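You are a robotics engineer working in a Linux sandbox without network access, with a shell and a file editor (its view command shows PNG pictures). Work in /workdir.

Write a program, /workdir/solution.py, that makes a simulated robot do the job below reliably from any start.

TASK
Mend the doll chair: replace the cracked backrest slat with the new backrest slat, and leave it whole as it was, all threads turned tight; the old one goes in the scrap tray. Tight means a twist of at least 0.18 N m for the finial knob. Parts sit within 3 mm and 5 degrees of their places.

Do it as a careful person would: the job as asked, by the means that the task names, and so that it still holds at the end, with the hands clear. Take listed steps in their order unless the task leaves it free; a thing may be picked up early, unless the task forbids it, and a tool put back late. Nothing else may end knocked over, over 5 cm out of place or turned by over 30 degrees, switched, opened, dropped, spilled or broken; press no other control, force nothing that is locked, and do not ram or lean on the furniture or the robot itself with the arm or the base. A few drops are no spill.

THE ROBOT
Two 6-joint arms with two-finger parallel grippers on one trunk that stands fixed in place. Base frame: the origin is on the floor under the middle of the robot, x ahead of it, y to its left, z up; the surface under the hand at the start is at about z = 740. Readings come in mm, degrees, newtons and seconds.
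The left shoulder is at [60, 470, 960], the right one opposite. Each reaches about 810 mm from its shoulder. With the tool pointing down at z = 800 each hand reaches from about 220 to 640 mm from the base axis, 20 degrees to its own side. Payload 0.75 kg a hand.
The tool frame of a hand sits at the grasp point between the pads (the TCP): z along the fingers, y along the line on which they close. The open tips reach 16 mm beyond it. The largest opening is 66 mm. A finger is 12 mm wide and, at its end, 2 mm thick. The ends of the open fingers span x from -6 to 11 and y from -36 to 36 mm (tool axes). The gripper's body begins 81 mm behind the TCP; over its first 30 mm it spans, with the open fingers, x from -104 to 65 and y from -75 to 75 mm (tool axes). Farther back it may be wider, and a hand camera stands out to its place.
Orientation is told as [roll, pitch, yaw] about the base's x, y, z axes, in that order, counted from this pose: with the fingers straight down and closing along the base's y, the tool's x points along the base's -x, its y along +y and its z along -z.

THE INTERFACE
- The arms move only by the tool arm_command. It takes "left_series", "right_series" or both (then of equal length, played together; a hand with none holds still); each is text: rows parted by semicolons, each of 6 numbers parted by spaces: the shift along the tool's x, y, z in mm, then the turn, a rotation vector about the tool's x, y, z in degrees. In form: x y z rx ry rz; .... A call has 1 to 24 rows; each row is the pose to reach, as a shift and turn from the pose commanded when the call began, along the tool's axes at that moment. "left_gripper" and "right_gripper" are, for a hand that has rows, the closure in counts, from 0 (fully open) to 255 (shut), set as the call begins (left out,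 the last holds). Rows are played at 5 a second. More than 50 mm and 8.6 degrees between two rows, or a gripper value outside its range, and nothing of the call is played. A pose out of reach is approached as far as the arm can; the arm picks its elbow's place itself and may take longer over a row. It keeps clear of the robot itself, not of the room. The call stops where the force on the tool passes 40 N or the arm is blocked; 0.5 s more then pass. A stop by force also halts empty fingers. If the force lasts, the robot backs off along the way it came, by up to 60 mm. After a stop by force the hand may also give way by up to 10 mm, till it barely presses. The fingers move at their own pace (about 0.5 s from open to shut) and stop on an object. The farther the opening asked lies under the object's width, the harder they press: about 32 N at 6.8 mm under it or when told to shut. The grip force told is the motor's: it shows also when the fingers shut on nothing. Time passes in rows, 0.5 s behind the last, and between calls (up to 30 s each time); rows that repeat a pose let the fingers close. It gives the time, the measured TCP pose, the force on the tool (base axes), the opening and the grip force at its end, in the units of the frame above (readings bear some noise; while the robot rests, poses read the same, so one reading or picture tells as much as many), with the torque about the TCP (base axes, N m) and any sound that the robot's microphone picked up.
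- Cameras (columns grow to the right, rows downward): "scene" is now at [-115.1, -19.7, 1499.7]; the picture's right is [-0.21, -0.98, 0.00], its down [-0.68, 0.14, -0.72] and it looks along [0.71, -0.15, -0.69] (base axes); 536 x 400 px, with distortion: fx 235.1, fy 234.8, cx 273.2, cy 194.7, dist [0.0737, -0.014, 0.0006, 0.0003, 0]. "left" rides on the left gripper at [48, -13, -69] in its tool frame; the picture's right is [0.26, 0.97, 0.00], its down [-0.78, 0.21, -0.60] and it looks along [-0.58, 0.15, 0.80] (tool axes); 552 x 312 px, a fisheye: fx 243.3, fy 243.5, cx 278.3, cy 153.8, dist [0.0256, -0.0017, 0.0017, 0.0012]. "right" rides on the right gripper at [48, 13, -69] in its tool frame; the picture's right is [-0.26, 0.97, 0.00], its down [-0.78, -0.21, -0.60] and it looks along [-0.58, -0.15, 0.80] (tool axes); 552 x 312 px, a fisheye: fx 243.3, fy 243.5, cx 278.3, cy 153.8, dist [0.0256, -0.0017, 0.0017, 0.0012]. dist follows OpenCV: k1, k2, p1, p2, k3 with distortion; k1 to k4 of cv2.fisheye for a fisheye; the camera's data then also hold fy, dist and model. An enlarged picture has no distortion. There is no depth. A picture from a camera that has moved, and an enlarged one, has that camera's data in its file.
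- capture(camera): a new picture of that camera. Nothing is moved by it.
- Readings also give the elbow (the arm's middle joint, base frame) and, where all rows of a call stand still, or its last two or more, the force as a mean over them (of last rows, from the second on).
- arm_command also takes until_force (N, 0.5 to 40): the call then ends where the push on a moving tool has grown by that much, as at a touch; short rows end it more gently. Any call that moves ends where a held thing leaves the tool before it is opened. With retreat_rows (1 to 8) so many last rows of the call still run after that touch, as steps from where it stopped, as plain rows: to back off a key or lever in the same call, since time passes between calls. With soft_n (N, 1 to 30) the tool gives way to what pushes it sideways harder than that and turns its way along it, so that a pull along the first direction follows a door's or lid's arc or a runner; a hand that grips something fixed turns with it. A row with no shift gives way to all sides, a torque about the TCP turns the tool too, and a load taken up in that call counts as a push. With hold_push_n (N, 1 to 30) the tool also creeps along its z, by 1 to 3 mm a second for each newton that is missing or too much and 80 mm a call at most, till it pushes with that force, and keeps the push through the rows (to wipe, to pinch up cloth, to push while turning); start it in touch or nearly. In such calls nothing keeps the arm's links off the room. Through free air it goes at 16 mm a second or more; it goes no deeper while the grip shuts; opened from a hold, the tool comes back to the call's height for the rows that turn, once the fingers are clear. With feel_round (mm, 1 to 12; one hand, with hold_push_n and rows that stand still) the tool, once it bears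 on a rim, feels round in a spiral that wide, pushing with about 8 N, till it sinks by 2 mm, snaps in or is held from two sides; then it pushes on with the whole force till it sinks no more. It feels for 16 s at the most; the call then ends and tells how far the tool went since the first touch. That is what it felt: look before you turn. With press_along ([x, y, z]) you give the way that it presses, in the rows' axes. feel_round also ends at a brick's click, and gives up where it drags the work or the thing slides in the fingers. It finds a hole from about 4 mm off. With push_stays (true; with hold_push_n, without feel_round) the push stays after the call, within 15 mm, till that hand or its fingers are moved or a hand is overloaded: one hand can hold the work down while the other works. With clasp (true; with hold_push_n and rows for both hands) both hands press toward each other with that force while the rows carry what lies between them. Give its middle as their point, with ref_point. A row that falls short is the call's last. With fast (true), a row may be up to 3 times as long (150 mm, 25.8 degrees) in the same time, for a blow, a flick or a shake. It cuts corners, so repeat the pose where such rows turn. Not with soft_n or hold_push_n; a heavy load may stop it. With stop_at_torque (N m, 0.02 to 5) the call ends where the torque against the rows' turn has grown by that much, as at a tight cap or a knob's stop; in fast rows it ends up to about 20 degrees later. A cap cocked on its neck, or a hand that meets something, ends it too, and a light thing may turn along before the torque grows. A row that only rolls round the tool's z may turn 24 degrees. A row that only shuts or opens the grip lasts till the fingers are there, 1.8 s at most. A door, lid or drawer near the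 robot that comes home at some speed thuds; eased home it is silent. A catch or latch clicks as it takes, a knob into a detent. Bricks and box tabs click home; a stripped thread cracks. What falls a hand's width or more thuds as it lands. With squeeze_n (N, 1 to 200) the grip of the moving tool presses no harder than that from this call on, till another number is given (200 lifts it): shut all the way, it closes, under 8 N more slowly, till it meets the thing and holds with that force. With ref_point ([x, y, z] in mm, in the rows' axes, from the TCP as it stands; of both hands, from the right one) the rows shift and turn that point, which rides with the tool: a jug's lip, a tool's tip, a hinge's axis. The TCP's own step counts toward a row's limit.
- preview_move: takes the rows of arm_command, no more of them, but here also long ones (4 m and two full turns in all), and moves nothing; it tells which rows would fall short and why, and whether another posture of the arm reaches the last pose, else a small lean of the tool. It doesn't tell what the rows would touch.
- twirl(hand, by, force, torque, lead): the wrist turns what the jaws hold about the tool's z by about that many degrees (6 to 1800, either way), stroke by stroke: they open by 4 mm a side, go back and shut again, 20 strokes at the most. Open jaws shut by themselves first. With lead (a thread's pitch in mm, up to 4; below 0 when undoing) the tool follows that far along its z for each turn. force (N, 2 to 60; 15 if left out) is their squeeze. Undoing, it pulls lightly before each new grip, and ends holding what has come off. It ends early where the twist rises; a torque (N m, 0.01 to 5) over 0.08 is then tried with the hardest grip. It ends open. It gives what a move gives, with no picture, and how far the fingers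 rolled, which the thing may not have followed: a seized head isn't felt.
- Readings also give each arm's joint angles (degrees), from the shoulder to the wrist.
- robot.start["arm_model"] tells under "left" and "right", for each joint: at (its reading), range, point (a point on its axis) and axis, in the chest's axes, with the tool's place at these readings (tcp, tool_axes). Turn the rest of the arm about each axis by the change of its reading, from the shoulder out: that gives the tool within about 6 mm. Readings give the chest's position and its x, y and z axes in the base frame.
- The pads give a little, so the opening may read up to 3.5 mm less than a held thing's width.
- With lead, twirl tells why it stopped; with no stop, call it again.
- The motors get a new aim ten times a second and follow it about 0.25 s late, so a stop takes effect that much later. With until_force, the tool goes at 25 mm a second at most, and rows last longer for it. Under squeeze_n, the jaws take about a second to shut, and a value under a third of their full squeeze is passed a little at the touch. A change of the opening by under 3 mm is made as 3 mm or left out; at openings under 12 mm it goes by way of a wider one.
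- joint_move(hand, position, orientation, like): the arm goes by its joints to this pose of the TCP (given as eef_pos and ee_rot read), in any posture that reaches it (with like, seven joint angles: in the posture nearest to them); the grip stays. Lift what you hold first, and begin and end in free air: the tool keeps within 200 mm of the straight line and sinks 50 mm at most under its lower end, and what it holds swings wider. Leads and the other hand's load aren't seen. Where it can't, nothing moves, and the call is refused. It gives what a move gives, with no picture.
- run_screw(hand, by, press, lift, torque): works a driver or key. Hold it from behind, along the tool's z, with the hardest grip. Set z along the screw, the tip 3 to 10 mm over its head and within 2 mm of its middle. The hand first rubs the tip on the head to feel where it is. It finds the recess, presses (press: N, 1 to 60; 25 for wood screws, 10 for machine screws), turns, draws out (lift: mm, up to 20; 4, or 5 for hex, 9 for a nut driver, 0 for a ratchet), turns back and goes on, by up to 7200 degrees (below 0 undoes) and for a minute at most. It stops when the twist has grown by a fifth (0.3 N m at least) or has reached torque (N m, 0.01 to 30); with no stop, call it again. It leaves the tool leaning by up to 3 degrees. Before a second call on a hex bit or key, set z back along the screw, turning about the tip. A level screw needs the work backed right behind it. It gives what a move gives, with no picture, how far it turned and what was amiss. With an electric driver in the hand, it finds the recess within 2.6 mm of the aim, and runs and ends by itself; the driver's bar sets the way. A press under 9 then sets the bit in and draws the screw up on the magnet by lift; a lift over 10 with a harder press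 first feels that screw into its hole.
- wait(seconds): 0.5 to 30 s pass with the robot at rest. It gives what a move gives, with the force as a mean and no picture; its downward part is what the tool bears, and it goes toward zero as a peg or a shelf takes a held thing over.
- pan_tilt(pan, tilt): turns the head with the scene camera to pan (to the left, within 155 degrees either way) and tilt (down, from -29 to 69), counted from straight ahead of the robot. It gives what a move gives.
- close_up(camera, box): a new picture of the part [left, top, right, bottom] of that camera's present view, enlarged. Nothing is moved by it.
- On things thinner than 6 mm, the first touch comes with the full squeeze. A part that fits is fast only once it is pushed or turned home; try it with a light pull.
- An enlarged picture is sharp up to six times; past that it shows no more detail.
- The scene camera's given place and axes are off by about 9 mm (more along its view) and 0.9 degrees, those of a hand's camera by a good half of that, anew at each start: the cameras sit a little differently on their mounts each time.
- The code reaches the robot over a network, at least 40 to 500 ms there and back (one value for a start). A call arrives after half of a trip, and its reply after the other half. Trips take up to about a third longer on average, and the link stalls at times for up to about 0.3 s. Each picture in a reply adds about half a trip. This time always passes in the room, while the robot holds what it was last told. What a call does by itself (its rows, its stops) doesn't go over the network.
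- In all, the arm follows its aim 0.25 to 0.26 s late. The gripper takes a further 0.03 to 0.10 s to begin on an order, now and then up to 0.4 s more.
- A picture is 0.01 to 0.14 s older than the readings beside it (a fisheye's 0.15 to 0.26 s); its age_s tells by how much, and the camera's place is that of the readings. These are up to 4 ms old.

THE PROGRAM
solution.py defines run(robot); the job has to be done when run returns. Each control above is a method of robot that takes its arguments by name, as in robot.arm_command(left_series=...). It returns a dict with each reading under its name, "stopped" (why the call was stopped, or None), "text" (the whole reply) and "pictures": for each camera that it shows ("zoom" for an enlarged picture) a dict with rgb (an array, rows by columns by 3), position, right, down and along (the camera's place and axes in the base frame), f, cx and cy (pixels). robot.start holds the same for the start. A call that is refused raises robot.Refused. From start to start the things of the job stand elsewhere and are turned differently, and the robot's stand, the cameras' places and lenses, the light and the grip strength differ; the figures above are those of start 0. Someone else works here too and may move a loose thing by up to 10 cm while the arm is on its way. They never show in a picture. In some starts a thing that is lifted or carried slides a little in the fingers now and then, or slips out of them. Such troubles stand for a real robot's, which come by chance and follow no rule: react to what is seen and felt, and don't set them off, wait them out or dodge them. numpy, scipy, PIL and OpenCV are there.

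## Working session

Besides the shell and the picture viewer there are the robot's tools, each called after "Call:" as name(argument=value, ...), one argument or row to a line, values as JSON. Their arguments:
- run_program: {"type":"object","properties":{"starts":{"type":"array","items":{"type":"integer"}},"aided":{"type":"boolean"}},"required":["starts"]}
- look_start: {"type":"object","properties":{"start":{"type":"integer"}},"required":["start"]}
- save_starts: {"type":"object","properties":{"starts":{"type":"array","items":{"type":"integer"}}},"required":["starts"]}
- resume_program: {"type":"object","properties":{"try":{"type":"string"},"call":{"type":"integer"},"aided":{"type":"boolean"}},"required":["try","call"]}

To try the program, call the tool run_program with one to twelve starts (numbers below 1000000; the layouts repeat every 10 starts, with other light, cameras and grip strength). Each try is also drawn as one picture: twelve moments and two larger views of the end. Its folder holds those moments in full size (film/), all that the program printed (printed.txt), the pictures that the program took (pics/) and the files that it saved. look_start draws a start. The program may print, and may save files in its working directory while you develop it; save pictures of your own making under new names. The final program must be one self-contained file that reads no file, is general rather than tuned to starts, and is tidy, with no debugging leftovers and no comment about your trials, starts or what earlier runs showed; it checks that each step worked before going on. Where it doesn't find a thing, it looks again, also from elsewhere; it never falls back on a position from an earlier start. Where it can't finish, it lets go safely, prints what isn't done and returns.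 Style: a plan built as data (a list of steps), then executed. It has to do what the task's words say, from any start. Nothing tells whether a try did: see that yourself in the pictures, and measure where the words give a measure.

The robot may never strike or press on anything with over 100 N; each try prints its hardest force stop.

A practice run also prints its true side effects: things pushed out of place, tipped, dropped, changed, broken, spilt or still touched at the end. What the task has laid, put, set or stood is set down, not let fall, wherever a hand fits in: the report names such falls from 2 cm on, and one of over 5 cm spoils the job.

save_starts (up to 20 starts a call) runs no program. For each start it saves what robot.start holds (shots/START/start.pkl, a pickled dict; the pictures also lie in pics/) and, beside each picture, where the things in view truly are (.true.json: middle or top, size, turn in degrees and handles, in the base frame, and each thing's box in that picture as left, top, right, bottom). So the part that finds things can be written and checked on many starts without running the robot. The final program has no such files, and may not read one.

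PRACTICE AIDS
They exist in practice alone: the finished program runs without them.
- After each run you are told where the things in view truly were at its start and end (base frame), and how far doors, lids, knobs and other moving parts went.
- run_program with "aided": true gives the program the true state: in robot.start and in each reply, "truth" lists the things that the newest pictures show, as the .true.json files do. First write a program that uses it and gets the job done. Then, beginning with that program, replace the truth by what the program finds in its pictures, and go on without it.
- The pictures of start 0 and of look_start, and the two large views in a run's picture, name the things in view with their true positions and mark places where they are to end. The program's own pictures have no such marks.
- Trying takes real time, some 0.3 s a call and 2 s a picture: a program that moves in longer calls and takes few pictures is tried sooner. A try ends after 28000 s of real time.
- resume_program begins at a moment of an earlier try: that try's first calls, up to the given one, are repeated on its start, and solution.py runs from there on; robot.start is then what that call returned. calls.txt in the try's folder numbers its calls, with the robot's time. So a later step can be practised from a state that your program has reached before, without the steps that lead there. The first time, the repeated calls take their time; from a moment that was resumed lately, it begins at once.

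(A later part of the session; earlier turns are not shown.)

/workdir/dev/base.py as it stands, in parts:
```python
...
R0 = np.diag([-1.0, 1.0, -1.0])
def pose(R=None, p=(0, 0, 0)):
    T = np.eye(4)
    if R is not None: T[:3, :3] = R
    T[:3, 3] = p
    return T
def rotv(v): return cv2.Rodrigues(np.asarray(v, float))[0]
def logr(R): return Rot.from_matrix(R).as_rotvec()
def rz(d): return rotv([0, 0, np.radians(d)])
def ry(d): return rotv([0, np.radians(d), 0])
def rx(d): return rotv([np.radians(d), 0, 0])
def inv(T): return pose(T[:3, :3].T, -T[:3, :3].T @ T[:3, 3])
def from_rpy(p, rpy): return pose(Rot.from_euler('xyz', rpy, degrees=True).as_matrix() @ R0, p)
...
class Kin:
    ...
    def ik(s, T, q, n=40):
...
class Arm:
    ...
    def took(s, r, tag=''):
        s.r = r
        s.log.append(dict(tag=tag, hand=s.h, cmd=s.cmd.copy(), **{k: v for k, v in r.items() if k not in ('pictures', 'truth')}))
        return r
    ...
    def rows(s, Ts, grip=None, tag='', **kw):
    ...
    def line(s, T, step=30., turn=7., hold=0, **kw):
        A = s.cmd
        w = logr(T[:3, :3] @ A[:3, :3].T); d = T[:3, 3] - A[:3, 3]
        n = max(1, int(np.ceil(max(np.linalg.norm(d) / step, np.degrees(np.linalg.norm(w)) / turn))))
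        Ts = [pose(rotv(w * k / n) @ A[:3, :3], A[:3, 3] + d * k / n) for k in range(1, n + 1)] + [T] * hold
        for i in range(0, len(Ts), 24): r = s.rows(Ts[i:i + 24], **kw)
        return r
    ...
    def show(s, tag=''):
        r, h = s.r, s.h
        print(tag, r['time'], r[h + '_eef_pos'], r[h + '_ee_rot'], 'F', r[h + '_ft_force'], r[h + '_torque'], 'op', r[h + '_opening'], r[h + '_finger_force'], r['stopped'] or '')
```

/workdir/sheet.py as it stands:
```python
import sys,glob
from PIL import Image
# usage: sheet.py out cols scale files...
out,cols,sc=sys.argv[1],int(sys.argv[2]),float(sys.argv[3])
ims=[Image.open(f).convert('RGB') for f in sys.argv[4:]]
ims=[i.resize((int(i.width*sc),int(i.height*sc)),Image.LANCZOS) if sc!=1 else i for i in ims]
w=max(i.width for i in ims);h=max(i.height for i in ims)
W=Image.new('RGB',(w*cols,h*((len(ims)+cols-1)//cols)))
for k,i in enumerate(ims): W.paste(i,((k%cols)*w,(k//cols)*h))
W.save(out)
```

```bash
cd /workdir; cat >> dev/base.py <<'EOF'
CAM_IN_TOOL = {'right': pose(np.array([[-0.26, 0.97, 0], [-0.78, -0.21, -0.60], [-0.58, -0.15, 0.80]]).T, [48, 13, -69]),
               'left': pose(np.array([[0.26, 0.97, 0], [-0.78, 0.21, -0.60], [-0.58, 0.15, 0.80]]).T, [48, -13, -69])}
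def cam_pose(p): return pose(Rot.from_matrix(np.array([p['right'], p['down'], p['along']]).T).as_matrix(), p['position'])
def project(p, X):
    X = np.asarray(X, float).reshape(-1, 3)
    z = np.maximum(X[:, 2], 1e-3)
    x, y = X[:, 0] / z, X[:, 1] / z
    m = p.get('model')
    if m == 'fisheye':
        r = np.hypot(X[:, 0], X[:, 1]) + 1e-9
        t = np.arctan2(r, X[:, 2]); k = p['dist']; t2 = t * t
        td = t * (1 + t2 * (k[0] + t2 * (k[1] + t2 * (k[2] + t2 * k[3]))))
        x, y = X[:, 0] * td / r, X[:, 1] * td / r
    elif m == 'radial':
        k = p['dist']; r2 = np.minimum(x * x + y * y, 3.0)
        g = 1 + r2 * (k[0] + r2 * (k[1] + r2 * k[4]))
        x, y = x * g + 2 * k[2] * x * y + k[3] * (r2 + 2 * x * x), y * g + k[2] * (r2 + 2 * y * y) + 2 * k[3] * x * y
    return np.c_[p['f'] * x + p['cx'], p.get('fy', p['f']) * y + p['cy']]
def xf(T, X): return np.asarray(X, float) @ T[:3, :3].T + T[:3, 3]
def box_for(p, C, pts, pad=4):
    uv = project(p, xf(inv(C), pts))
    h, w = p['rgb'].shape[:2]
    lo = np.clip(uv.min(0) - pad, 0, [w - 20, h - 20]); hi = np.clip(uv.max(0) + pad, lo + 15, [w - 1, h - 1])
    return [int(lo[0]), int(lo[1]), int(hi[0]), int(hi[1])]
def aim(hand, target, yaw, pitch, dist, spot=(0, -0.15, 1)):
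    """tool pose whose camera sees target at dist along the camera ray 'spot'"""
    R = rz(yaw) @ ry(-pitch) @ R0
    ray = np.array(spot, float); ray /= np.linalg.norm(ray)
    return pose(R, np.array(target) - R @ xf(CAM_IN_TOOL[hand], ray * dist))
EOF
cat > dev/e2.py <<'EOF'
def run(robot):
    a=Arm(robot,'right'); l=Arm(robot,'left')
    l.line(from_rpy([300,330,1130],[0,0,0]))
    th=[t for t in robot.start['truth'] if t['name']=='crest rail'] if isinstance(robot.start['truth'],list) else None
    C=pose(rz(-111),[457,-104,740])
    shots=[]
    def shoot(arm,pts,tag):
        arm.took(robot.wait(seconds=1.0))
        p=robot.capture(camera=arm.h)['pictures'][arm.h]
        z=robot.close_up(camera=arm.h,box=box_for(p,cam_pose(p),xf(C,pts)))['pictures']['zoom']
        shots.append(dict(tag=tag,hand=arm.h,full=p,zoom=z,read=arm.log[-1]))
        arm.show(tag)
    allp=np.array([[x,y,z] for x in(-95,95) for y,z in((14,275),(-142,0),(-142,120),(14,0))])
    for yaw,pitch,dist,tz,ty in [(-21,10,300,150,-40),(10,15,280,150,-40),(40,15,280,150,-40),(69,20,260,150,-40),(69,-15,300,150,-40),(95,10,280,150,-40),(20,-15,300,150,-40)]:
        T=aim('right',xf(C,[0,ty,tz]),yaw,pitch,dist)
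        q,e=a.kin.ik(T,a.q)
        print(T[:3,3],np.degrees(q),e)
        if e>1: continue
        a.line(T); shoot(a,allp,'r%d_%d'%(yaw,pitch))
    a.line(from_rpy([300,-400,1100],[0,0,0]))
    for yaw,pitch,dist,tz,ty in [(-60,15,300,150,-40),(-111,30,280,150,-40),(-90,45,300,150,-40)]:
        T=aim('left',xf(C,[0,ty,tz]),yaw,pitch,dist)
        q,e=l.kin.ik(T,l.q)
        print(T[:3,3],np.degrees(q),e)
        if e>1: continue
        l.line(T); shoot(l,allp,'l%d_%d'%(yaw,pitch))
    l.line(from_rpy([300,330,1130],[0,0,0]))
    p=robot.capture(camera='scene')['pictures']['scene']
    z=robot.close_up(camera='scene',box=box_for(p,cam_pose(p),xf(C,allp)))['pictures']['zoom']
    shots.append(dict(tag='scene',hand='scene',full=p,zoom=z))
    pickle.dump(shots,open('shots.pkl','wb'))
EOF
cat dev/base.py dev/e2.py > solution.py
```

```text
(no output)
```

Call:
run_program(
  starts=[0],
  aided=true,
)

```text
start 0: the program ran to its end; ended at 54 s after 37 calls; force stops 0; side effects: none; picture: runs/005_start0/film.png
truly, at the start (base frame, mm): doll chair middle [397.0, -81.0, 864.0], turned -111.0 degrees; backrest slat middle [297.0, -301.0, 763.0], turned -79.0 degrees; backrest slat middle [457.0, -104.0, 937.0], turned -111.0 degrees; crest rail middle [457.0, -104.0, 977.0], turned -111.0 degrees; finial knob middle [483.0, -33.0, 998.0], turned -111.0 degrees; finial knob middle [430.0, -174.0, 998.0], turned -111.0 degrees; cracked backrest slat middle [457.0, -104.0, 891.0], turned -111.0 degrees; doll scrap top [522.0, -321.0, 744.0], turned -97.0 degrees
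truly, at the end (base frame, mm): doll chair middle [397.0, -81.0, 864.0], turned -111.0 degrees; backrest slat middle [297.0, -301.0, 763.0], turned -79.0 degrees; backrest slat middle [457.0, -104.0, 937.0], turned -111.0 degrees; crest rail middle [457.0, -104.0, 977.0], turned -111.0 degrees; finial knob middle [483.0, -33.0, 998.0], turned -111.0 degrees; finial knob middle [430.0, -174.0, 998.0], turned -111.0 degrees; cracked backrest slat middle [457.0, -104.0, 891.0], turned -111.0 degrees; doll scrap top [522.0, -321.0, 744.0], turned -97.0 degrees; short spacer middle [322.0, 302.0, 750.0], turned 0.0 degrees; long spacer middle [348.0, 373.0, 750.0], turned -180.0 degrees; short spacer middle [414.0, 301.0, 750.0], turned 2.0 degrees; long spacer middle [346.0, 444.0, 750.0], turned 1.0 degrees; long spacer middle [484.0, 372.0, 750.0], turned -1.0 degrees; scrap tray middle [522.0, -321.0, 755.0], turned -97.0 degrees; short spacer middle [506.0, 302.0, 750.0], turned -1.0 degrees; long spacer middle [482.0, 443.0, 750.0], turned 179.0 degrees
[ 313.82  -25.3  1066.57] [ 64.15  35.59  36.15 -10.39 107.15  81.93] 3.475836363975304e-05
r-21_10 6.9 [314.8, -26.8, 1066.6] [-0.3, -10.2, -21.0] F [-2.1, -2.9, -1.3] [-0.03, 0.04, 0.08] op 66.0 0.1 
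[ 294.69  -91.58 1040.64] [ 63.54  10.43  81.61 -12.2   79.19  54.86] 6.289774447941173e-05
r10_15 11.9 [292.8, -89.8, 1034.2] [-0.8, -14.6, 9.9] F [0.8, 4.0, 0.6] [-0.02, 0.07, -0.01] op 66.0 0.1 
[ 312.39 -153.81 1040.64] [53.05 -0.79 95.99 -3.55 70.25 13.78] 6.787610726117208e-06
r40_15 16.8 [312.8, -151.7, 1037.5] [-0.3, -14.2, 40.1] F [2.0, 3.7, 0.7] [-0.04, 0.03, -0.05] op 66.0 0.0 
[ 359.83 -196.77 1015.9 ] [ 37.27  -1.49 102.6   11.71  62.23 -35.73] 7.151763835670917e-08
r69_20 21.9 [359.4, -195.8, 1017.9] [0.1, -20.0, 69.0] F [0.7, 1.6, 0.4] [-0.05, 0.03, -0.03] op 66.0 0.1 
[ 386.13 -115.18 1101.53] [ 49.48  46.86  10.53  -6.6  136.54 -23.54] 19.26968280139249
[ 409.49 -200.77 1050.82] [ 33.68  12.63  75.88   8.74  86.73 -61.51] 3.1242588457810173e-07
r95_10 26.6 [407.3, -200.6, 1050.8] [0.2, -10.3, 94.7] F [-2.8, -1.6, -2.0] [0.03, -0.04, -0.08] op 66.0 0.1 
[ 378.4   -81.1  1101.53] [ 47.88  47.03  11.34   8.61 133.24  32.83] 27.81106769300294
[ 332.07   17.73 1055.27] [58.87 24.55 57.77  0.29 82.72 -1.18] 3.313357052547872e-05
l-60_15 36.5 [334.2, 19.6, 1056.6] [-0.1, -14.8, -59.4] F [-2.0, 4.3, -1.9] [-0.05, -0.04, 0.05] op 66.0 0.1 
[ 457.85   65.11 1003.57] [ 35.72  38.87  47.23  28.95  86.12 -75.33] 6.860631577865206e-05
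l-111_30 42.0 [457.1, 65.9, 1004.0] [-0.3, -30.1, -110.5] F [-3.1, 2.8, -1.0] [0.03, -0.03, 0.04] op 66.0 0.2 
[397.5  111.44 964.73] [ 32.8   14.15 101.58  51.56  49.3  -87.14] 1.1233094421736405e-05
l-90_45 46.8 [394.4, 108.7, 959.9] [-1.2, -44.9, -89.8] F [3.6, -2.7, -0.7] [0.04, 0.05, -0.04] op 66.0 0.1
```

```bash
cd /workdir; python3 sheet.py pics/a.png 3 0.9 runs/005_start0/pics/*zoom.png
```

```text
(no output)
```

View /workdir/pics/a.png

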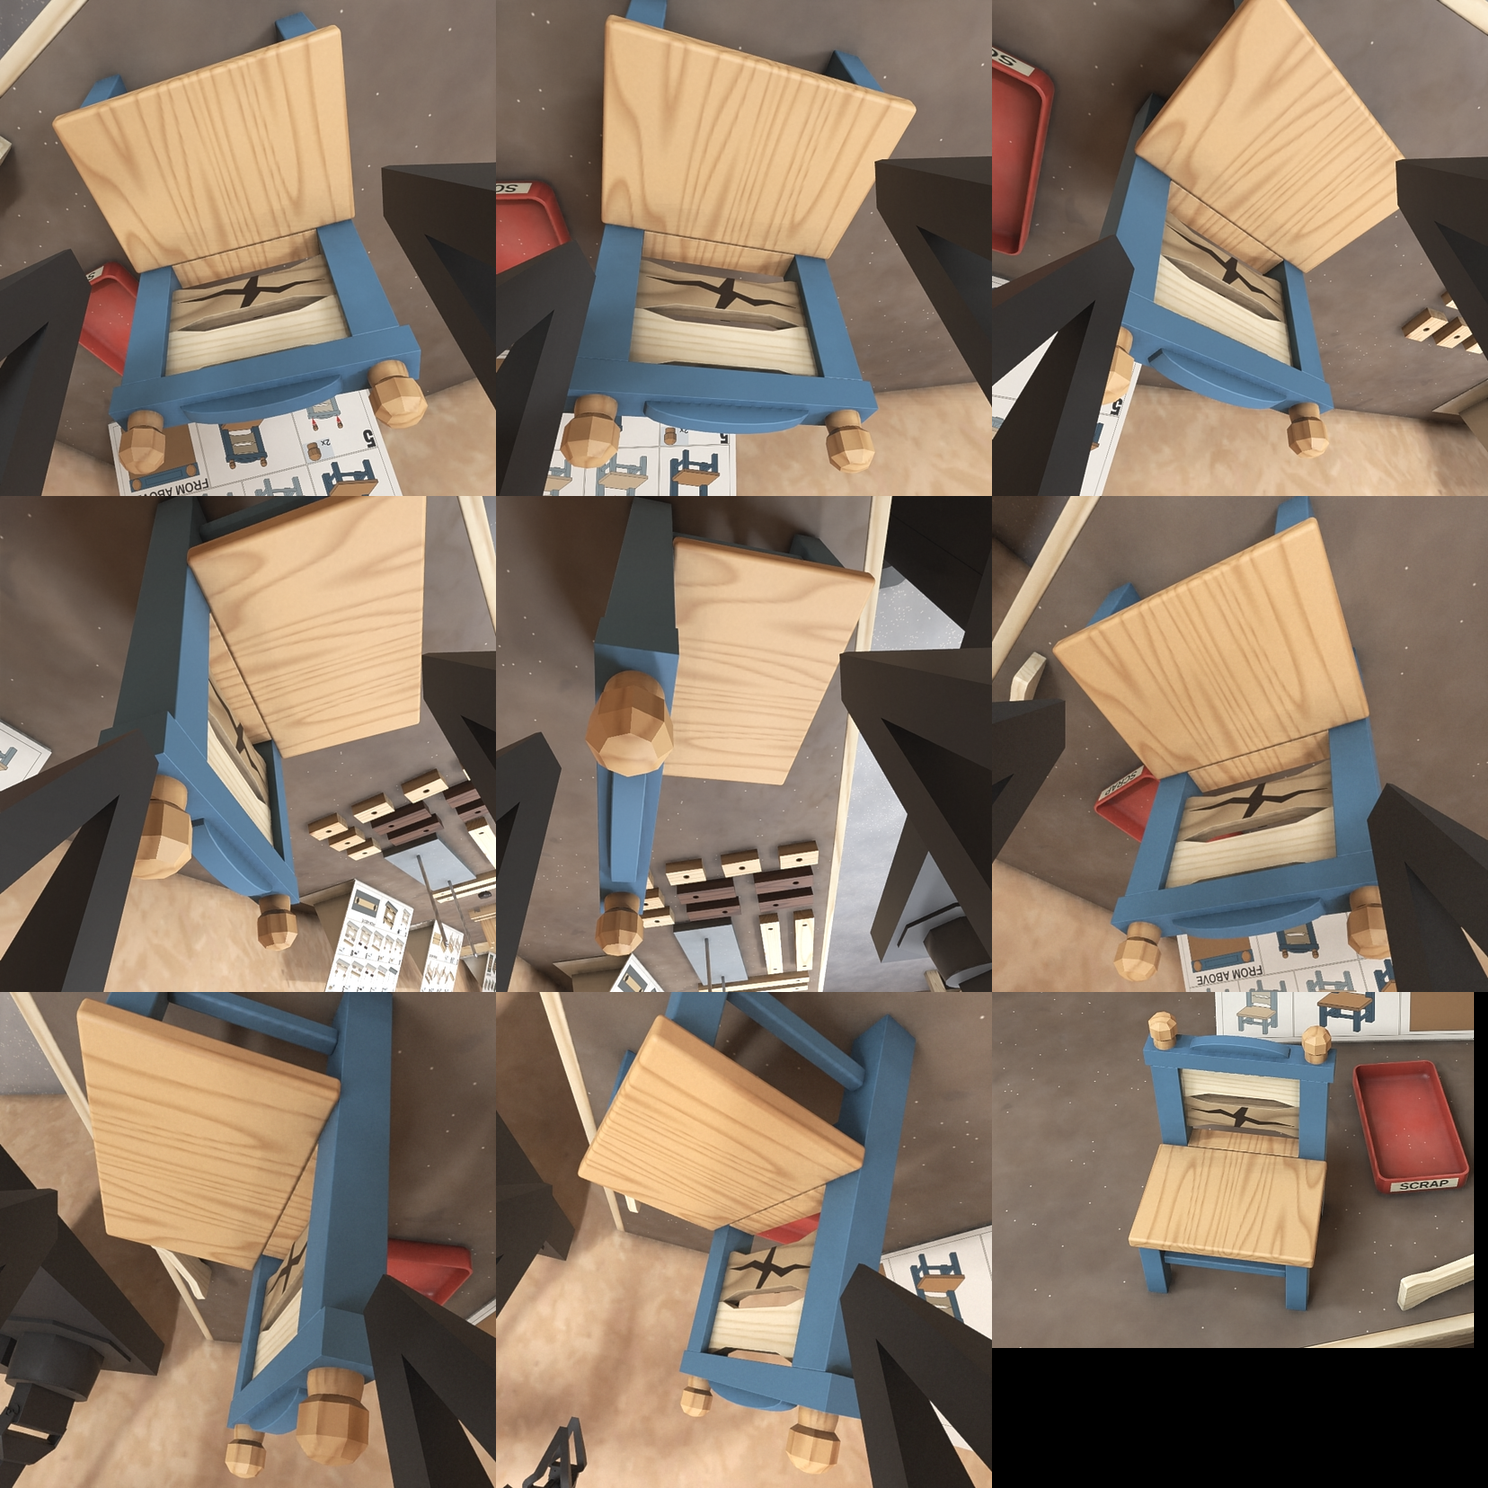

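```bash
cd /workdir; cat > dev/vis.py <<'EOF'
from scipy.spatial import ConvexHull
BG, BLUE, OAK, PALE, DARK, RED, STEEL, WORN = range(8)
class Solid:
    """A convex piece: its face planes and its edges with the normals of the two faces that meet there."""
    def __init__(s, pts, kind, bevel=0.0, track=True):
        s.pts = np.asarray(pts, float); s.kind, s.bevel, s.track = kind, bevel, track
        hull = ConvexHull(s.pts)
        eq = hull.equations
        s.planes = eq[np.unique(np.round(eq, 4) + 0.0, axis=0, return_index=True)[1]]
        E = []
        for i, tri in enumerate(hull.simplices):
            for k, j in enumerate(hull.neighbors[i]):
                if j > i and eq[i, :3] @ eq[j, :3] < 0.9999:
                    a, b = np.delete(tri, k)
                    E.append([s.pts[a], s.pts[b], eq[i, :3], eq[j, :3]])
        s.edges = np.array(E)
def box(x, y, z, kind, bevel=0.0, track=True):
    return Solid([(a, b, c) for a in x for b in y for c in z], kind, bevel, track)
def prism(xz, y, kind, bevel=0.0, track=True):
    return Solid([(a, b, c) for a, c in xz for b in y], kind, bevel, track)
def lathe(rz_, n, kind, at=(0, 0), phase=0.5, track=True):
    t = (np.arange(n) + phase) * 2 * np.pi / n
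    return Solid([(at[0] + r * np.cos(a), at[1] + r * np.sin(a), z) for r, z in rz_ for a in t], kind, 0.0, track)
def cast(bodies, origin, dirs):
    """Distance to, kind of and body number of the first thing each ray meets. bodies: (solids, pose) pairs."""
    best = np.full(len(dirs), np.inf); kind = np.zeros(len(dirs), int); who = np.full(len(dirs), -1)
    for n, (solids, T) in enumerate(bodies):
        o = (origin - T[:3, 3]) @ T[:3, :3]; d = dirs @ T[:3, :3]
        for s in solids:
            den = d @ s.planes[:, :3].T; den[den == 0] = 1e-12
            t = -(s.planes[:, :3] @ o + s.planes[:, 3]) / den
            near = np.where(den < 0, t, -np.inf).max(1); far = np.where(den > 0, t, np.inf).min(1)
            hit = (near < far) & (near > 0) & (near < best)
            best[hit] = near[hit]; kind[hit] = s.kind; who[hit] = n
    return best, kind, who
def outline(pic, C, bodies, which, spacing=5.0):
    """Points of the outline of body `which` that the camera at C sees, in that body's frame."""
    solids, T = bodies[which]
    eye = xf(inv(T), C[:3, 3]); P = []; Tn = []; M = []; K = []; S = []
    for n, s in enumerate(solids):
        if not s.track: continue
        a, b, n1, n2 = (s.edges[:, i] for i in range(4))
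        axis = -s.bevel * (n1 + n2) / (1 + (n1 * n2).sum(1))[:, None]
        v = eye - a
        sil = ((v * n1).sum(1) > 0) != ((v * n2).sum(1) > 0)
        for e in np.nonzero(sil)[0]:
            L = np.linalg.norm(b[e] - a[e]); t = (b[e] - a[e]) / L
            view = (a[e] + b[e]) / 2 - eye; dist = np.linalg.norm(view)
            m = np.cross(t, view); sine = np.linalg.norm(m) / dist; m /= np.linalg.norm(m) + 1e-9
            m *= np.sign(m @ (n1[e] + n2[e]))
            trim = min(1.5 * s.bevel, 0.25 * L)
            count = int((L - 2 * trim) * sine * pic['f'] / dist / spacing + 0.5)
            if count:
                u = trim + (np.arange(count) + 0.5) / count * (L - 2 * trim)
                P.append(a[e] + axis[e] + s.bevel * m + u[:, None] * t)
                Tn += [t] * count; M += [m] * count; K += [s.kind] * count; S += [n] * count
    if not P: return None
    P, Tn, M, K, S = np.vstack(P), np.array(Tn), np.array(M), np.array(K), np.array(S)
    W, Mw = xf(T, P), M @ T[:3, :3].T
    dist = np.linalg.norm(W - C[:3, 3], axis=1); px = (dist / pic['f'])[:, None]
    def look(off):
        d = W + off * Mw - C[:3, 3]
        return cast(bodies, C[:3, 3], d / np.linalg.norm(d, axis=1)[:, None])
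    di, ki, wi = look(-0.3 - 1.0 * px); do, ko, wo = look(1.2 + 1.0 * px)
    Xc = xf(inv(C), W); uv = project(pic, Xc); h, w = pic['rgb'].shape[:2]
    ok = (wi == which) & (ki == K) & (do > dist - 4) & (ko != K) & (ko != DARK) & (Xc[:, 2] > 20)
    ok &= (uv > 4).all(1) & (uv < [w - 5, h - 5]).all(1)
    return dict(P=P[ok], T=Tn[ok], M=M[ok], kin=K[ok], kout=ko[ok], solid=S[ok])
def features(pic):
    if 'feat' not in pic:
        pic['rgbf'] = pic['rgb'].astype(np.float32)
        L = np.log(cv2.GaussianBlur(pic['rgbf'], (0, 0), 0.8) + 12)
        pic['feat'] = np.dstack([L[..., 2] - L[..., 0], L.mean(2), L[..., 0] - L[..., 1]])
    return pic['feat']
def contrast(kin, kout):
    """Weights on (blueness, brightness, redness) that are positive from outside to inside."""
    w = np.zeros((len(kin), 3))
    wood = np.isin(kin, (OAK, PALE, WORN))
    w[kin == BLUE] = (1.0, 0.0, -0.5)
    w[wood] = (-0.3, 0.7, 0)
    w[wood & (kout == BLUE)] = (-1.0, 0.3, 0)
    w[(kin == PALE) & (kout == OAK)] = (1.0, 0.3, -1.0)
    w[(kin == OAK) & (kout == PALE)] = (-1.0, -0.3, 1.0)
    w[kin == RED] = (0, 0, 1.0)
    w[kin == DARK] = (0, -0.7, 0)
    return w
def sample(img, uv):
    return cv2.remap(img, uv[..., 0].astype(np.float32), uv[..., 1].astype(np.float32), cv2.INTER_LINEAR, borderMode=cv2.BORDER_REPLICATE)
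def find_edges(pic, Tco, o, reach):
    """Seeks each outline point's edge along its normal; adds the picture point found, the normal and a weight."""
    uv = project(pic, xf(Tco, o['P']))
    t = project(pic, xf(Tco, o['P'] + 0.5 * o['T'])) - uv; t /= np.linalg.norm(t, axis=1)[:, None] + 1e-9
    n = np.c_[t[:, 1], -t[:, 0]]
    n *= np.sign(((project(pic, xf(Tco, o['P'] + 0.5 * o['M'])) - uv) * n).sum(1))[:, None]
    R = int(np.ceil(reach)); s = np.arange(-R - 5, R + 5.1)
    grid = uv[:, None] + s[None, :, None] * n[:, None]
    feat = features(pic)
    F = sum(sample(feat, grid + k * t[:, None]) for k in (-1.5, 0, 1.5)) / 3
    I = sum(sample(pic['rgbf'], grid + k * t[:, None]) for k in (-1.5, -0.5, 0.5, 1.5)) / 4
    f = (F * contrast(o['kin'], o['kout'])[:, None]).sum(2)
    step = f[:, 4:-6] - f[:, 6:-4]
    peak = (step >= np.c_[step[:, :1] + 1, step[:, :-1]]) & (step >= np.c_[step[:, 1:], step[:, -1:] + 1])
    k = np.argmax(peak * np.minimum(step, 0.3) * (1 - 0.6 * np.abs(s[5:-5]) / R), 1)
    i = np.arange(len(k)); strength = (step * peak)[i, k]; k = k + 5
    win = I[i[:, None], k[:, None] + np.arange(-4, 5)]
    d = win[:, 1:3].mean(1) - win[:, 6:8].mean(1)
    g = np.maximum(((win[:, :-1] - win[:, 1:]) * d[:, None]).sum(2), 0) + 1e-6
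    x = np.arange(8) - 3.5; at = np.zeros(len(k))
    for _ in range(3):
        wgt = g * g * np.exp(-0.5 * ((x - at[:, None]) / 1.5) ** 2)
        at = (wgt * x).sum(1) / wgt.sum(1)
    o['uv'] = uv + (s[k] + at)[:, None] * n; o['n'] = n
    o['w'] = np.clip((strength - 0.03) / 0.12, 0, 1) * (np.abs(at) < 2.5)
    return o
def resid(pic, Tco, o): return ((project(pic, xf(Tco, o['P'])) - o['uv']) * o['n']).sum(1)
def nudge(T, v, about):
    R = rotv(v[3:6])
    return pose(R, about - R @ about + v[:3]) @ T
def fit_camera(pic, C, bodies, which, reaches, about, prior=(30, 0.3)):
    C0 = C; x = np.zeros(6); sig = np.repeat(prior, 3)
    for reach in reaches:
        obs = [(bodies[k][1], outline(pic, C, bodies, k)) for k in which]
        obs = [(T, find_edges(pic, inv(C) @ T, o, reach)) for T, o in obs if o is not None and len(o['P'])]
        w0 = np.concatenate([o['w'] for _, o in obs])
        def f(x): return np.concatenate([resid(pic, inv(nudge(C0, x, about)) @ T, o) for T, o in obs])
        for scale in (reach / 2, reach / 4, max(reach / 6, 0.5)):
            r = f(x); h = np.repeat([0.01, 1e-4], 3)
            J = np.array([(f(x + np.eye(6)[i] * h[i]) - r) / h[i] for i in range(6)]).T
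            w = w0 / (1 + (r / scale) ** 2) ** 2 / scale ** 2
            x = x - np.linalg.solve(J.T @ (w[:, None] * J) + np.diag(sig ** -2.), J.T @ (w * r) + x / sig ** 2)
        C = nudge(C0, x, about)
    r = f(x); good = (np.abs(r) < 1) & (w0 > 0.2)
    return C, good.mean(), np.sqrt(np.mean(r[good] ** 2)), obs
def draw(pic, C, bodies, which, obs=None, k=1):
    im = cv2.resize(pic['rgb'], None, fx=k, fy=k, interpolation=cv2.INTER_CUBIC) if k != 1 else pic['rgb'].copy()
    im = np.ascontiguousarray(im)
    for b in which:
        o = outline(pic, C, bodies, b, 4.0 / k)
        if o is None: continue
        for u in project(pic, xf(inv(C) @ bodies[b][1], o['P'])):
            u = np.round((u + 0.5) * k - 0.5).astype(int); im[u[1], u[0]] = (0, 255, 0)
    for _, o in obs or []:
        for u, w in zip(o['uv'], o['w']):
            u = np.round((u + 0.5) * k - 0.5).astype(int)
            if w > 0.2 and 0 <= u[1] < im.shape[0] and 0 <= u[0] < im.shape[1]: im[u[1], u[0]] = (255, 0, 0)
    return im
EOF
cat > dev/cad.py <<'EOF'
PAR=dict(px0=61,px1=89,pd=14,ph=221,sw=92,sy0=-142,sy1=-14,sz0=98,sz1=112,sb=2.0,lx0=63,lx1=87,ly0=-136,ly1=-112,rw=94,rd=14,rz0=221,rz1=241,pb=0.7)
def chair(p):
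    S=[box((-p['sw'],p['sw']),(p['sy0'],p['sy1']),(p['sz0'],p['sz1']),OAK,p['sb']),
       box((-p['px0'],p['px0']),(p['sy1'],14),(p['sz0'],p['sz1']),OAK,p['sb'],False)]
    for s in (-1,1):
        S+=[box((s*p['px0'],s*p['px1']),(-p['pd'],p['pd']),(0,p['ph']),BLUE,p['pb']),
            box((s*p['lx0'],s*p['lx1']),(p['ly0'],p['ly1']),(0,p['sz0']),BLUE,p['pb']),
            box((s*70,s*80),(-112,-14),(38,52),BLUE,0,False)]
    S+=[box((-63,63),(-129,-119),(38,52),BLUE,0,False),box((-63,63),(-5,5),(38,52),BLUE,0,False)]
    return S
def rail(p):
    return [box((-p['rw'],p['rw']),(-p['rd'],p['rd']),(p['rz0'],p['rz1']),BLUE,p['pb']),
            prism([(-50,241),(-50,245),(-25,251),(0,252.5),(25,251),(50,245),(50,241)],(-7,7),BLUE,0,False)]
KNOB=[lathe([(11,0),(11,8),(9,10)],16,OAK),lathe([(10,10),(14,15),(14,26),(10,32),(4,34)],8,OAK)]
SLAT=[box((-68,68),(-6,6),(-17,17),PALE)]+[prism([(s*30,17),(s*52,23),(s*68,23),(s*68,-23),(s*52,-23),(s*30,-17)],(-6,6),PALE) for s in(-1,1)]
def scene(p):
    I=np.eye(4)
    return [(chair(p),I),(rail(p),I),(KNOB,pose(p=(75,0,241))),(KNOB,pose(p=(-75,0,241))),(SLAT,pose(p=(0,0,197))),(SLAT,pose(p=(0,0,151)))]
EOF
cat > dev/a2.py <<'EOF'
for f in ('base','vis','cad'): exec(open('dev/%s.py'%f).read())
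from PIL import Image
shots=pickle.load(open('runs/005_start0/shots.pkl','rb'))
W=pose(rz(-111),[457,-104,740])
B=scene(PAR); ims=[];Cs=[]
for s in shots:
    C=inv(W)@cam_pose(s['full']); C0=C
    C,g,rms,obs=fit_camera(s['full'],C,B,[0,1],[16,12,8,6,4,3],np.array([0,-40,150.]))
    C,g2,rms2,obs=fit_camera(s['zoom'],C,B,[0,1],[10,8,6,4],np.array([0,-40,150.]))
    D=inv(C0)@C
    print(s['tag'],'%.2f %.2f %.2f %.2f'%(g,rms,g2,rms2),D[:3,3],np.degrees(logr(D[:3,:3])))
    ims.append(draw(s['zoom'],C,B,range(6),obs)); Cs.append(C)
pickle.dump(Cs,open('dev/Cs.pkl','wb'))
for i,im in enumerate(ims): Image.fromarray(im).save('pics/f%d.png'%i)
EOF
time python3 dev/a2.py; python3 sheet.py pics/a.png 2 1 pics/f1.png pics/f3.png pics/f7.png pics/f8.png
```

```text
r-21_10 0.77 0.41 0.59 0.36 [-0.01  8.43  9.18] [1.25 0.66 1.56]
r10_15 0.65 0.37 0.56 0.40 [2.97 1.45 7.77] [-0.28 -0.25  1.2 ]
r40_15 0.66 0.22 0.69 0.46 [4.67 6.39 8.59] [-0.01 -0.13  2.  ]
r69_20 0.78 0.34 0.78 0.22 [5.04 8.72 3.59] [-1.54 -0.62  1.67]
r95_10 0.67 0.44 0.60 0.46 [3.66 1.78 4.08] [-2.72 -0.22  0.89]
l-60_15 0.62 0.36 0.47 0.39 [16.16 -9.73  5.57] [-1.29 -1.71 -0.78]
l-111_30 0.83 0.22 0.80 0.19 [7.5  2.82 3.65] [-0.08 -0.86 -0.67]
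l-90_45 0.69 0.33 0.58 0.43 [8.45 9.47 9.72] [ 1.6  -0.55 -1.1 ]
scene 0.90 0.41 0.56 0.50 [-10.69   1.24 -30.72] [-0.51  1.16  1.06]
real	0m3.587s
user	0m3.381s
sys	0m0.264s
```

View /workdir/pics/a.png

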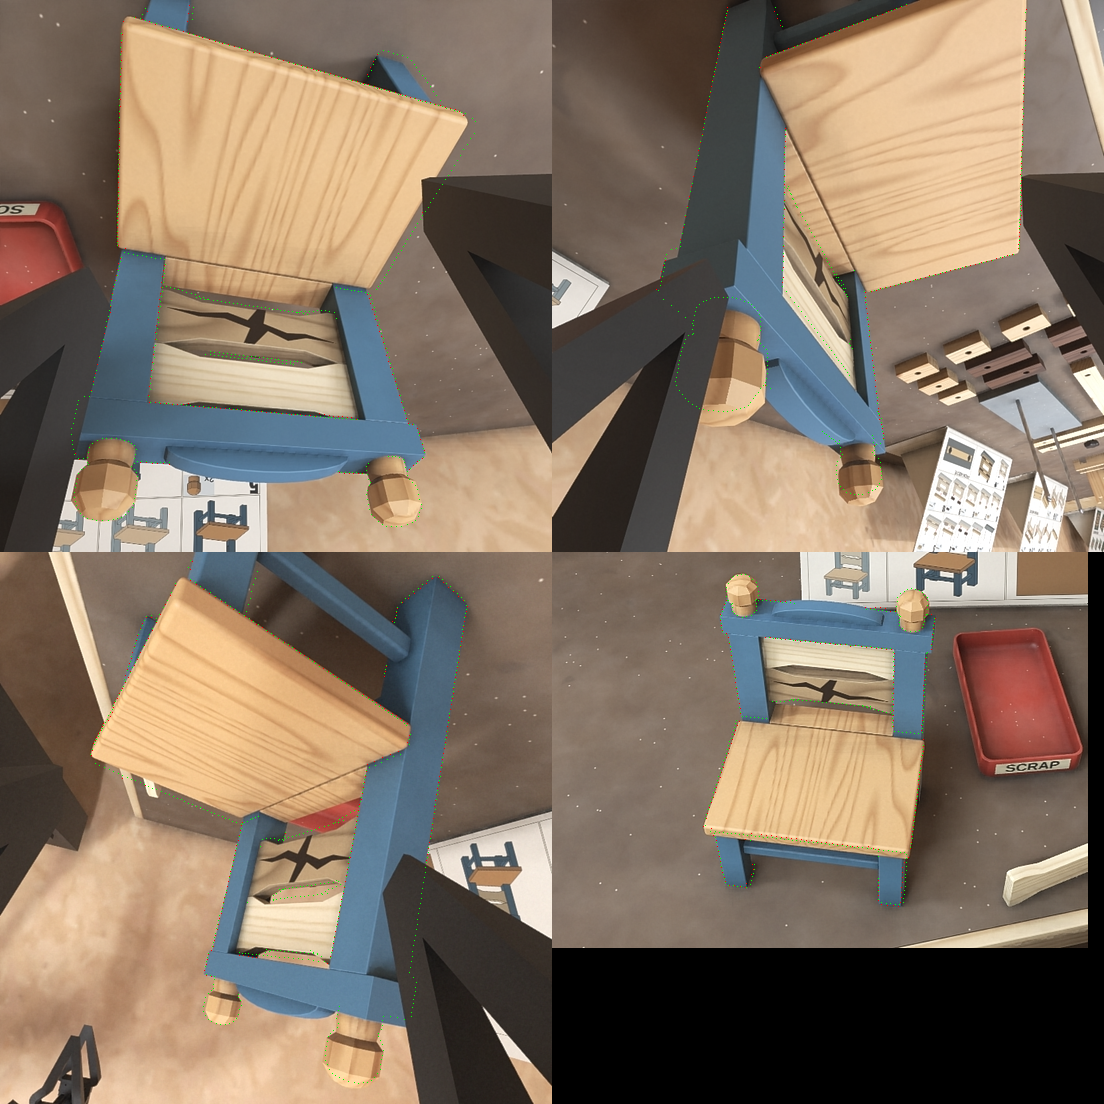

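```bash
cd /workdir; cat > dev/ba.py <<'EOF'
def attach(o, solids):
    """barycentric attachment of samples to the vertices of their solids"""
    ia=[];ib=[];uu=[];off=[]
    for P,T,n in zip(o['P'],o['T'],o['solid']):
        s=solids[n]; a,b=s.edges[:,0],s.edges[:,1]; d=b-a
        u=np.clip(((P-a)*d).sum(1)/(d*d).sum(1),0,1); Q=a+u[:,None]*d
        e=np.argmin(np.linalg.norm(Q-P,axis=1)+100*(1-np.abs(d@T)/np.linalg.norm(d,axis=1)))
        ia.append(np.argmin(np.linalg.norm(s.pts-a[e],axis=1))); ib.append(np.argmin(np.linalg.norm(s.pts-b[e],axis=1)))
        uu.append(u[e]); off.append((P-Q[e])/max(s.bevel,1e-6) if s.bevel else np.zeros(3))
    return ia,ib,uu,off
def moved(o,att,solids):
    return np.array([solids[n].pts[a]*(1-u)+solids[n].pts[b]*u+f*solids[n].bevel for n,a,b,u,f in zip(o['solid'],*att)])
def bundle(views,make,par,free,reaches,about,sig=3.0):
    """views: dict(pic,C,which, optional make); optimises par[free] and every C"""
    par=dict(par); p0=np.array([par[k] for k in free],float)
    for reach in reaches:
        Js=[];rs=[];ws=[];cache={}
        for vi,v in enumerate(views):
            mk=v.get('make',make)
            if mk not in cache: cache[mk]=(mk(par),[mk({**par,k:par[k]+0.01}) for k in free])
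            B,Bd=cache[mk]
            for b in v['which']:
                o=outline(v['pic'],v['C'],B,b)
                if o is None or not len(o['P']): continue
                Tco=inv(v['C'])@B[b][1]
                o=find_edges(v['pic'],Tco,o,reach); att=attach(o,B[b][0])
                r=resid(v['pic'],Tco,o); base=moved(o,att,B[b][0])
                J=np.zeros((len(r),len(free)+6*len(views)))
                for i in range(len(free)):
                    o2=dict(o,P=o['P']+moved(o,att,Bd[i][b][0])-base)
                    J[:,i]=(resid(v['pic'],inv(v['C'])@Bd[i][b][1],o2)-r)/0.01
                for i in range(6):
                    h=0.01 if i<3 else 1e-4
                    J[:,len(free)+6*vi+i]=(resid(v['pic'],inv(nudge(v['C'],np.eye(6)[i]*h,about))@B[b][1],o)-r)/h
                Js.append(J);rs.append(r);ws.append(o['w'])
        J=np.vstack(Js);r=np.concatenate(rs);w0=np.concatenate(ws);x=np.zeros(J.shape[1])
        pr=np.r_[np.full(len(free),sig),np.tile(np.repeat([30,.3],3),len(views))]**-2.
        x0=np.r_[np.array([par[k] for k in free])-p0,np.zeros(6*len(views))]
        for scale in (reach/2,reach/3,reach/4,max(reach/6,.5)):
            e=r+J@x; w=w0/(1+(e/scale)**2)**2/scale**2
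            H=J.T@(w[:,None]*J)+np.diag(pr)
            x=-np.linalg.solve(H,J.T@(w*r)+pr*x0)
        for i,k in enumerate(free): par[k]+=x[i]
        for vi,v in enumerate(views): v['C']=nudge(v['C'],x[len(free)+6*vi:][:6],about)
        e=r+J@x; g=(np.abs(e)<1)&(w0>.2)
    sd=np.sqrt(np.diag(np.linalg.inv(H)))
    print('good %.2f rms %.2f'%(g.mean(),np.sqrt(np.mean(e[g]**2))),' '.join('%s=%.2f(%.2f)'%(k,par[k],sd[i]) for i,k in enumerate(free)))
    return par
EOF
cat > dev/a3.py <<'EOF'
for f in ('base','vis','cad','ba'): exec(open('dev/%s.py'%f).read())
from PIL import Image
shots=pickle.load(open('runs/005_start0/shots.pkl','rb'))
W=pose(rz(-111),[457,-104,740])
Cs=pickle.load(open('dev/Cs.pkl','rb'))
views=[dict(pic=s['zoom'],C=C,which=[0,1]) for s,C in zip(shots,Cs)]
free=[k for k in PAR if k not in('rw',)]
par=bundle(views,scene,PAR,free,[16,14,12,10,8,6,4,4,3,3],np.array([0,-40,150.]))
for s,v in zip(shots,views):
    D=inv(inv(W)@cam_pose(s['full']))@v['C']; print(s['tag'],D[:3,3],np.degrees(logr(D[:3,:3])))
pickle.dump([v['C'] for v in views],open('dev/Cs2.pkl','wb'))
for i,v in enumerate(views): Image.fromarray(draw(v['pic'],v['C'],scene(par),range(6))).save('pics/f%d.png'%i)
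EOF
time python3 dev/a3.py
```

```text
good 0.87 rms 0.18 px0=61.18(0.07) px1=88.88(0.06) pd=13.93(0.04) ph=221.00(3.00) sw=91.85(0.08) sy0=-141.95(0.11) sy1=-14.74(0.11) sz0=92.14(0.24) sz1=105.89(0.22) sb=2.46(0.32) lx0=64.40(0.12) lx1=85.64(0.10) ly0=-134.95(0.14) ly1=-113.34(0.16) rd=14.05(0.03) rz0=221.02(0.23) rz1=241.06(0.23) pb=-0.00(0.00)
r-21_10 [3.44 6.39 8.39] [ 0.99 -0.09  0.98]
r10_15 [2.76 4.95 7.45] [ 0.56 -0.07  1.66]
r40_15 [3.66 5.17 7.78] [-0.21  0.06  1.98]
r69_20 [3.94 5.08 7.83] [-1.26 -0.53  1.69]
r95_10 [3.77 4.58 7.88] [-1.54 -0.48  1.2 ]
l-60_15 [ 9.58 -0.26  9.25] [ 0.96 -0.58 -0.32]
l-111_30 [ 8.61 -1.55  7.06] [ 0.15 -0.9  -0.69]
l-90_45 [ 9.4  -0.68  7.54] [ 0.12 -0.7  -0.88]
scene [ -0.14   2.64 -24.73] [-0.39  0.41  0.64]
real	0m6.525s
user	0m7.626s
sys	0m0.136s
```

```bash
cd /workdir; sed -i "s/^PAR=.*/PAR=dict(px0=61,px1=89,pd=14,ph=221,sw=92,sy0=-142,sy1=-14.5,sz0=92,sz1=106,sb=2.7,lx0=64,lx1=86,ly0=-135,ly1=-113,rw=94,rd=14,rz0=221,rz1=241,pb=0.3)/" dev/cad.py
cat > dev/e3.py <<'EOF'
def truth(r,name):
    t=r['truth']; t=t['things'] if isinstance(t,dict) else t
    return [x for x in t if x['name']==name]
def run(robot):
    a=Arm(robot,'right'); l=Arm(robot,'left')
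    l.line(from_rpy([300,330,1130],[0,0,0]))
    t=truth(robot.start,'crest rail')[0]
    C=pose(rz(t['yaw']),[t['centre'][0],t['centre'][1],740])
    shots=[]; rng=np.random.default_rng(1)
    allp=np.array([[x,y,z] for x in(-95,95) for y,z in((14,275),(-142,0),(-142,120),(14,0))])
    p0=robot.start['pictures']['right']
    n=0
    while n<26:
        yaw=rng.uniform(-40,130); pitch=rng.uniform(-5,35); roll=rng.uniform(-20,20)*(n%2)
        T=aim('right',xf(C,[0,-40,150]),yaw,pitch,rng.uniform(240,380),(rng.uniform(-.3,.3),rng.uniform(-.35,0),1))
        T[:3,:3]=T[:3,:3]@rx(roll)
        q,e=a.kin.ik(T,a.q)
        if e>.1 or T[2,3]<1045 or q[2]<np.radians(25) or q[4]>np.radians(120) or abs(q[3])>1: continue
        n+=1
        a.line(T,step=40,turn=8,hold=3)
        z=robot.close_up(camera='right',box=box_for(p0,a.T@CAM_IN_TOOL['right'],xf(C,allp),12))['pictures']['zoom']
        shots.append(dict(tag='r',hand='right',zoom=z,read=a.log[-1]))
    a.line(from_rpy([330,-300,1130],[0,-60,0]))
    fing=[]
    for g in (0,80,140,200):
        a.rows([a.cmd]*4,grip=g)
        fing.append(dict(op=a.r['right_opening'],zoom=robot.close_up(camera='right',box=[165,60,385,170])['pictures']['zoom'],read=a.log[-1]))
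    pickle.dump(dict(shots=shots,fing=fing,C=C,start={k:v for k,v in robot.start.items() if k!='pictures'},p0=p0),open('shots.pkl','wb'))
EOF
cat dev/base.py dev/e3.py > solution.py
```

```text
(no output)
```

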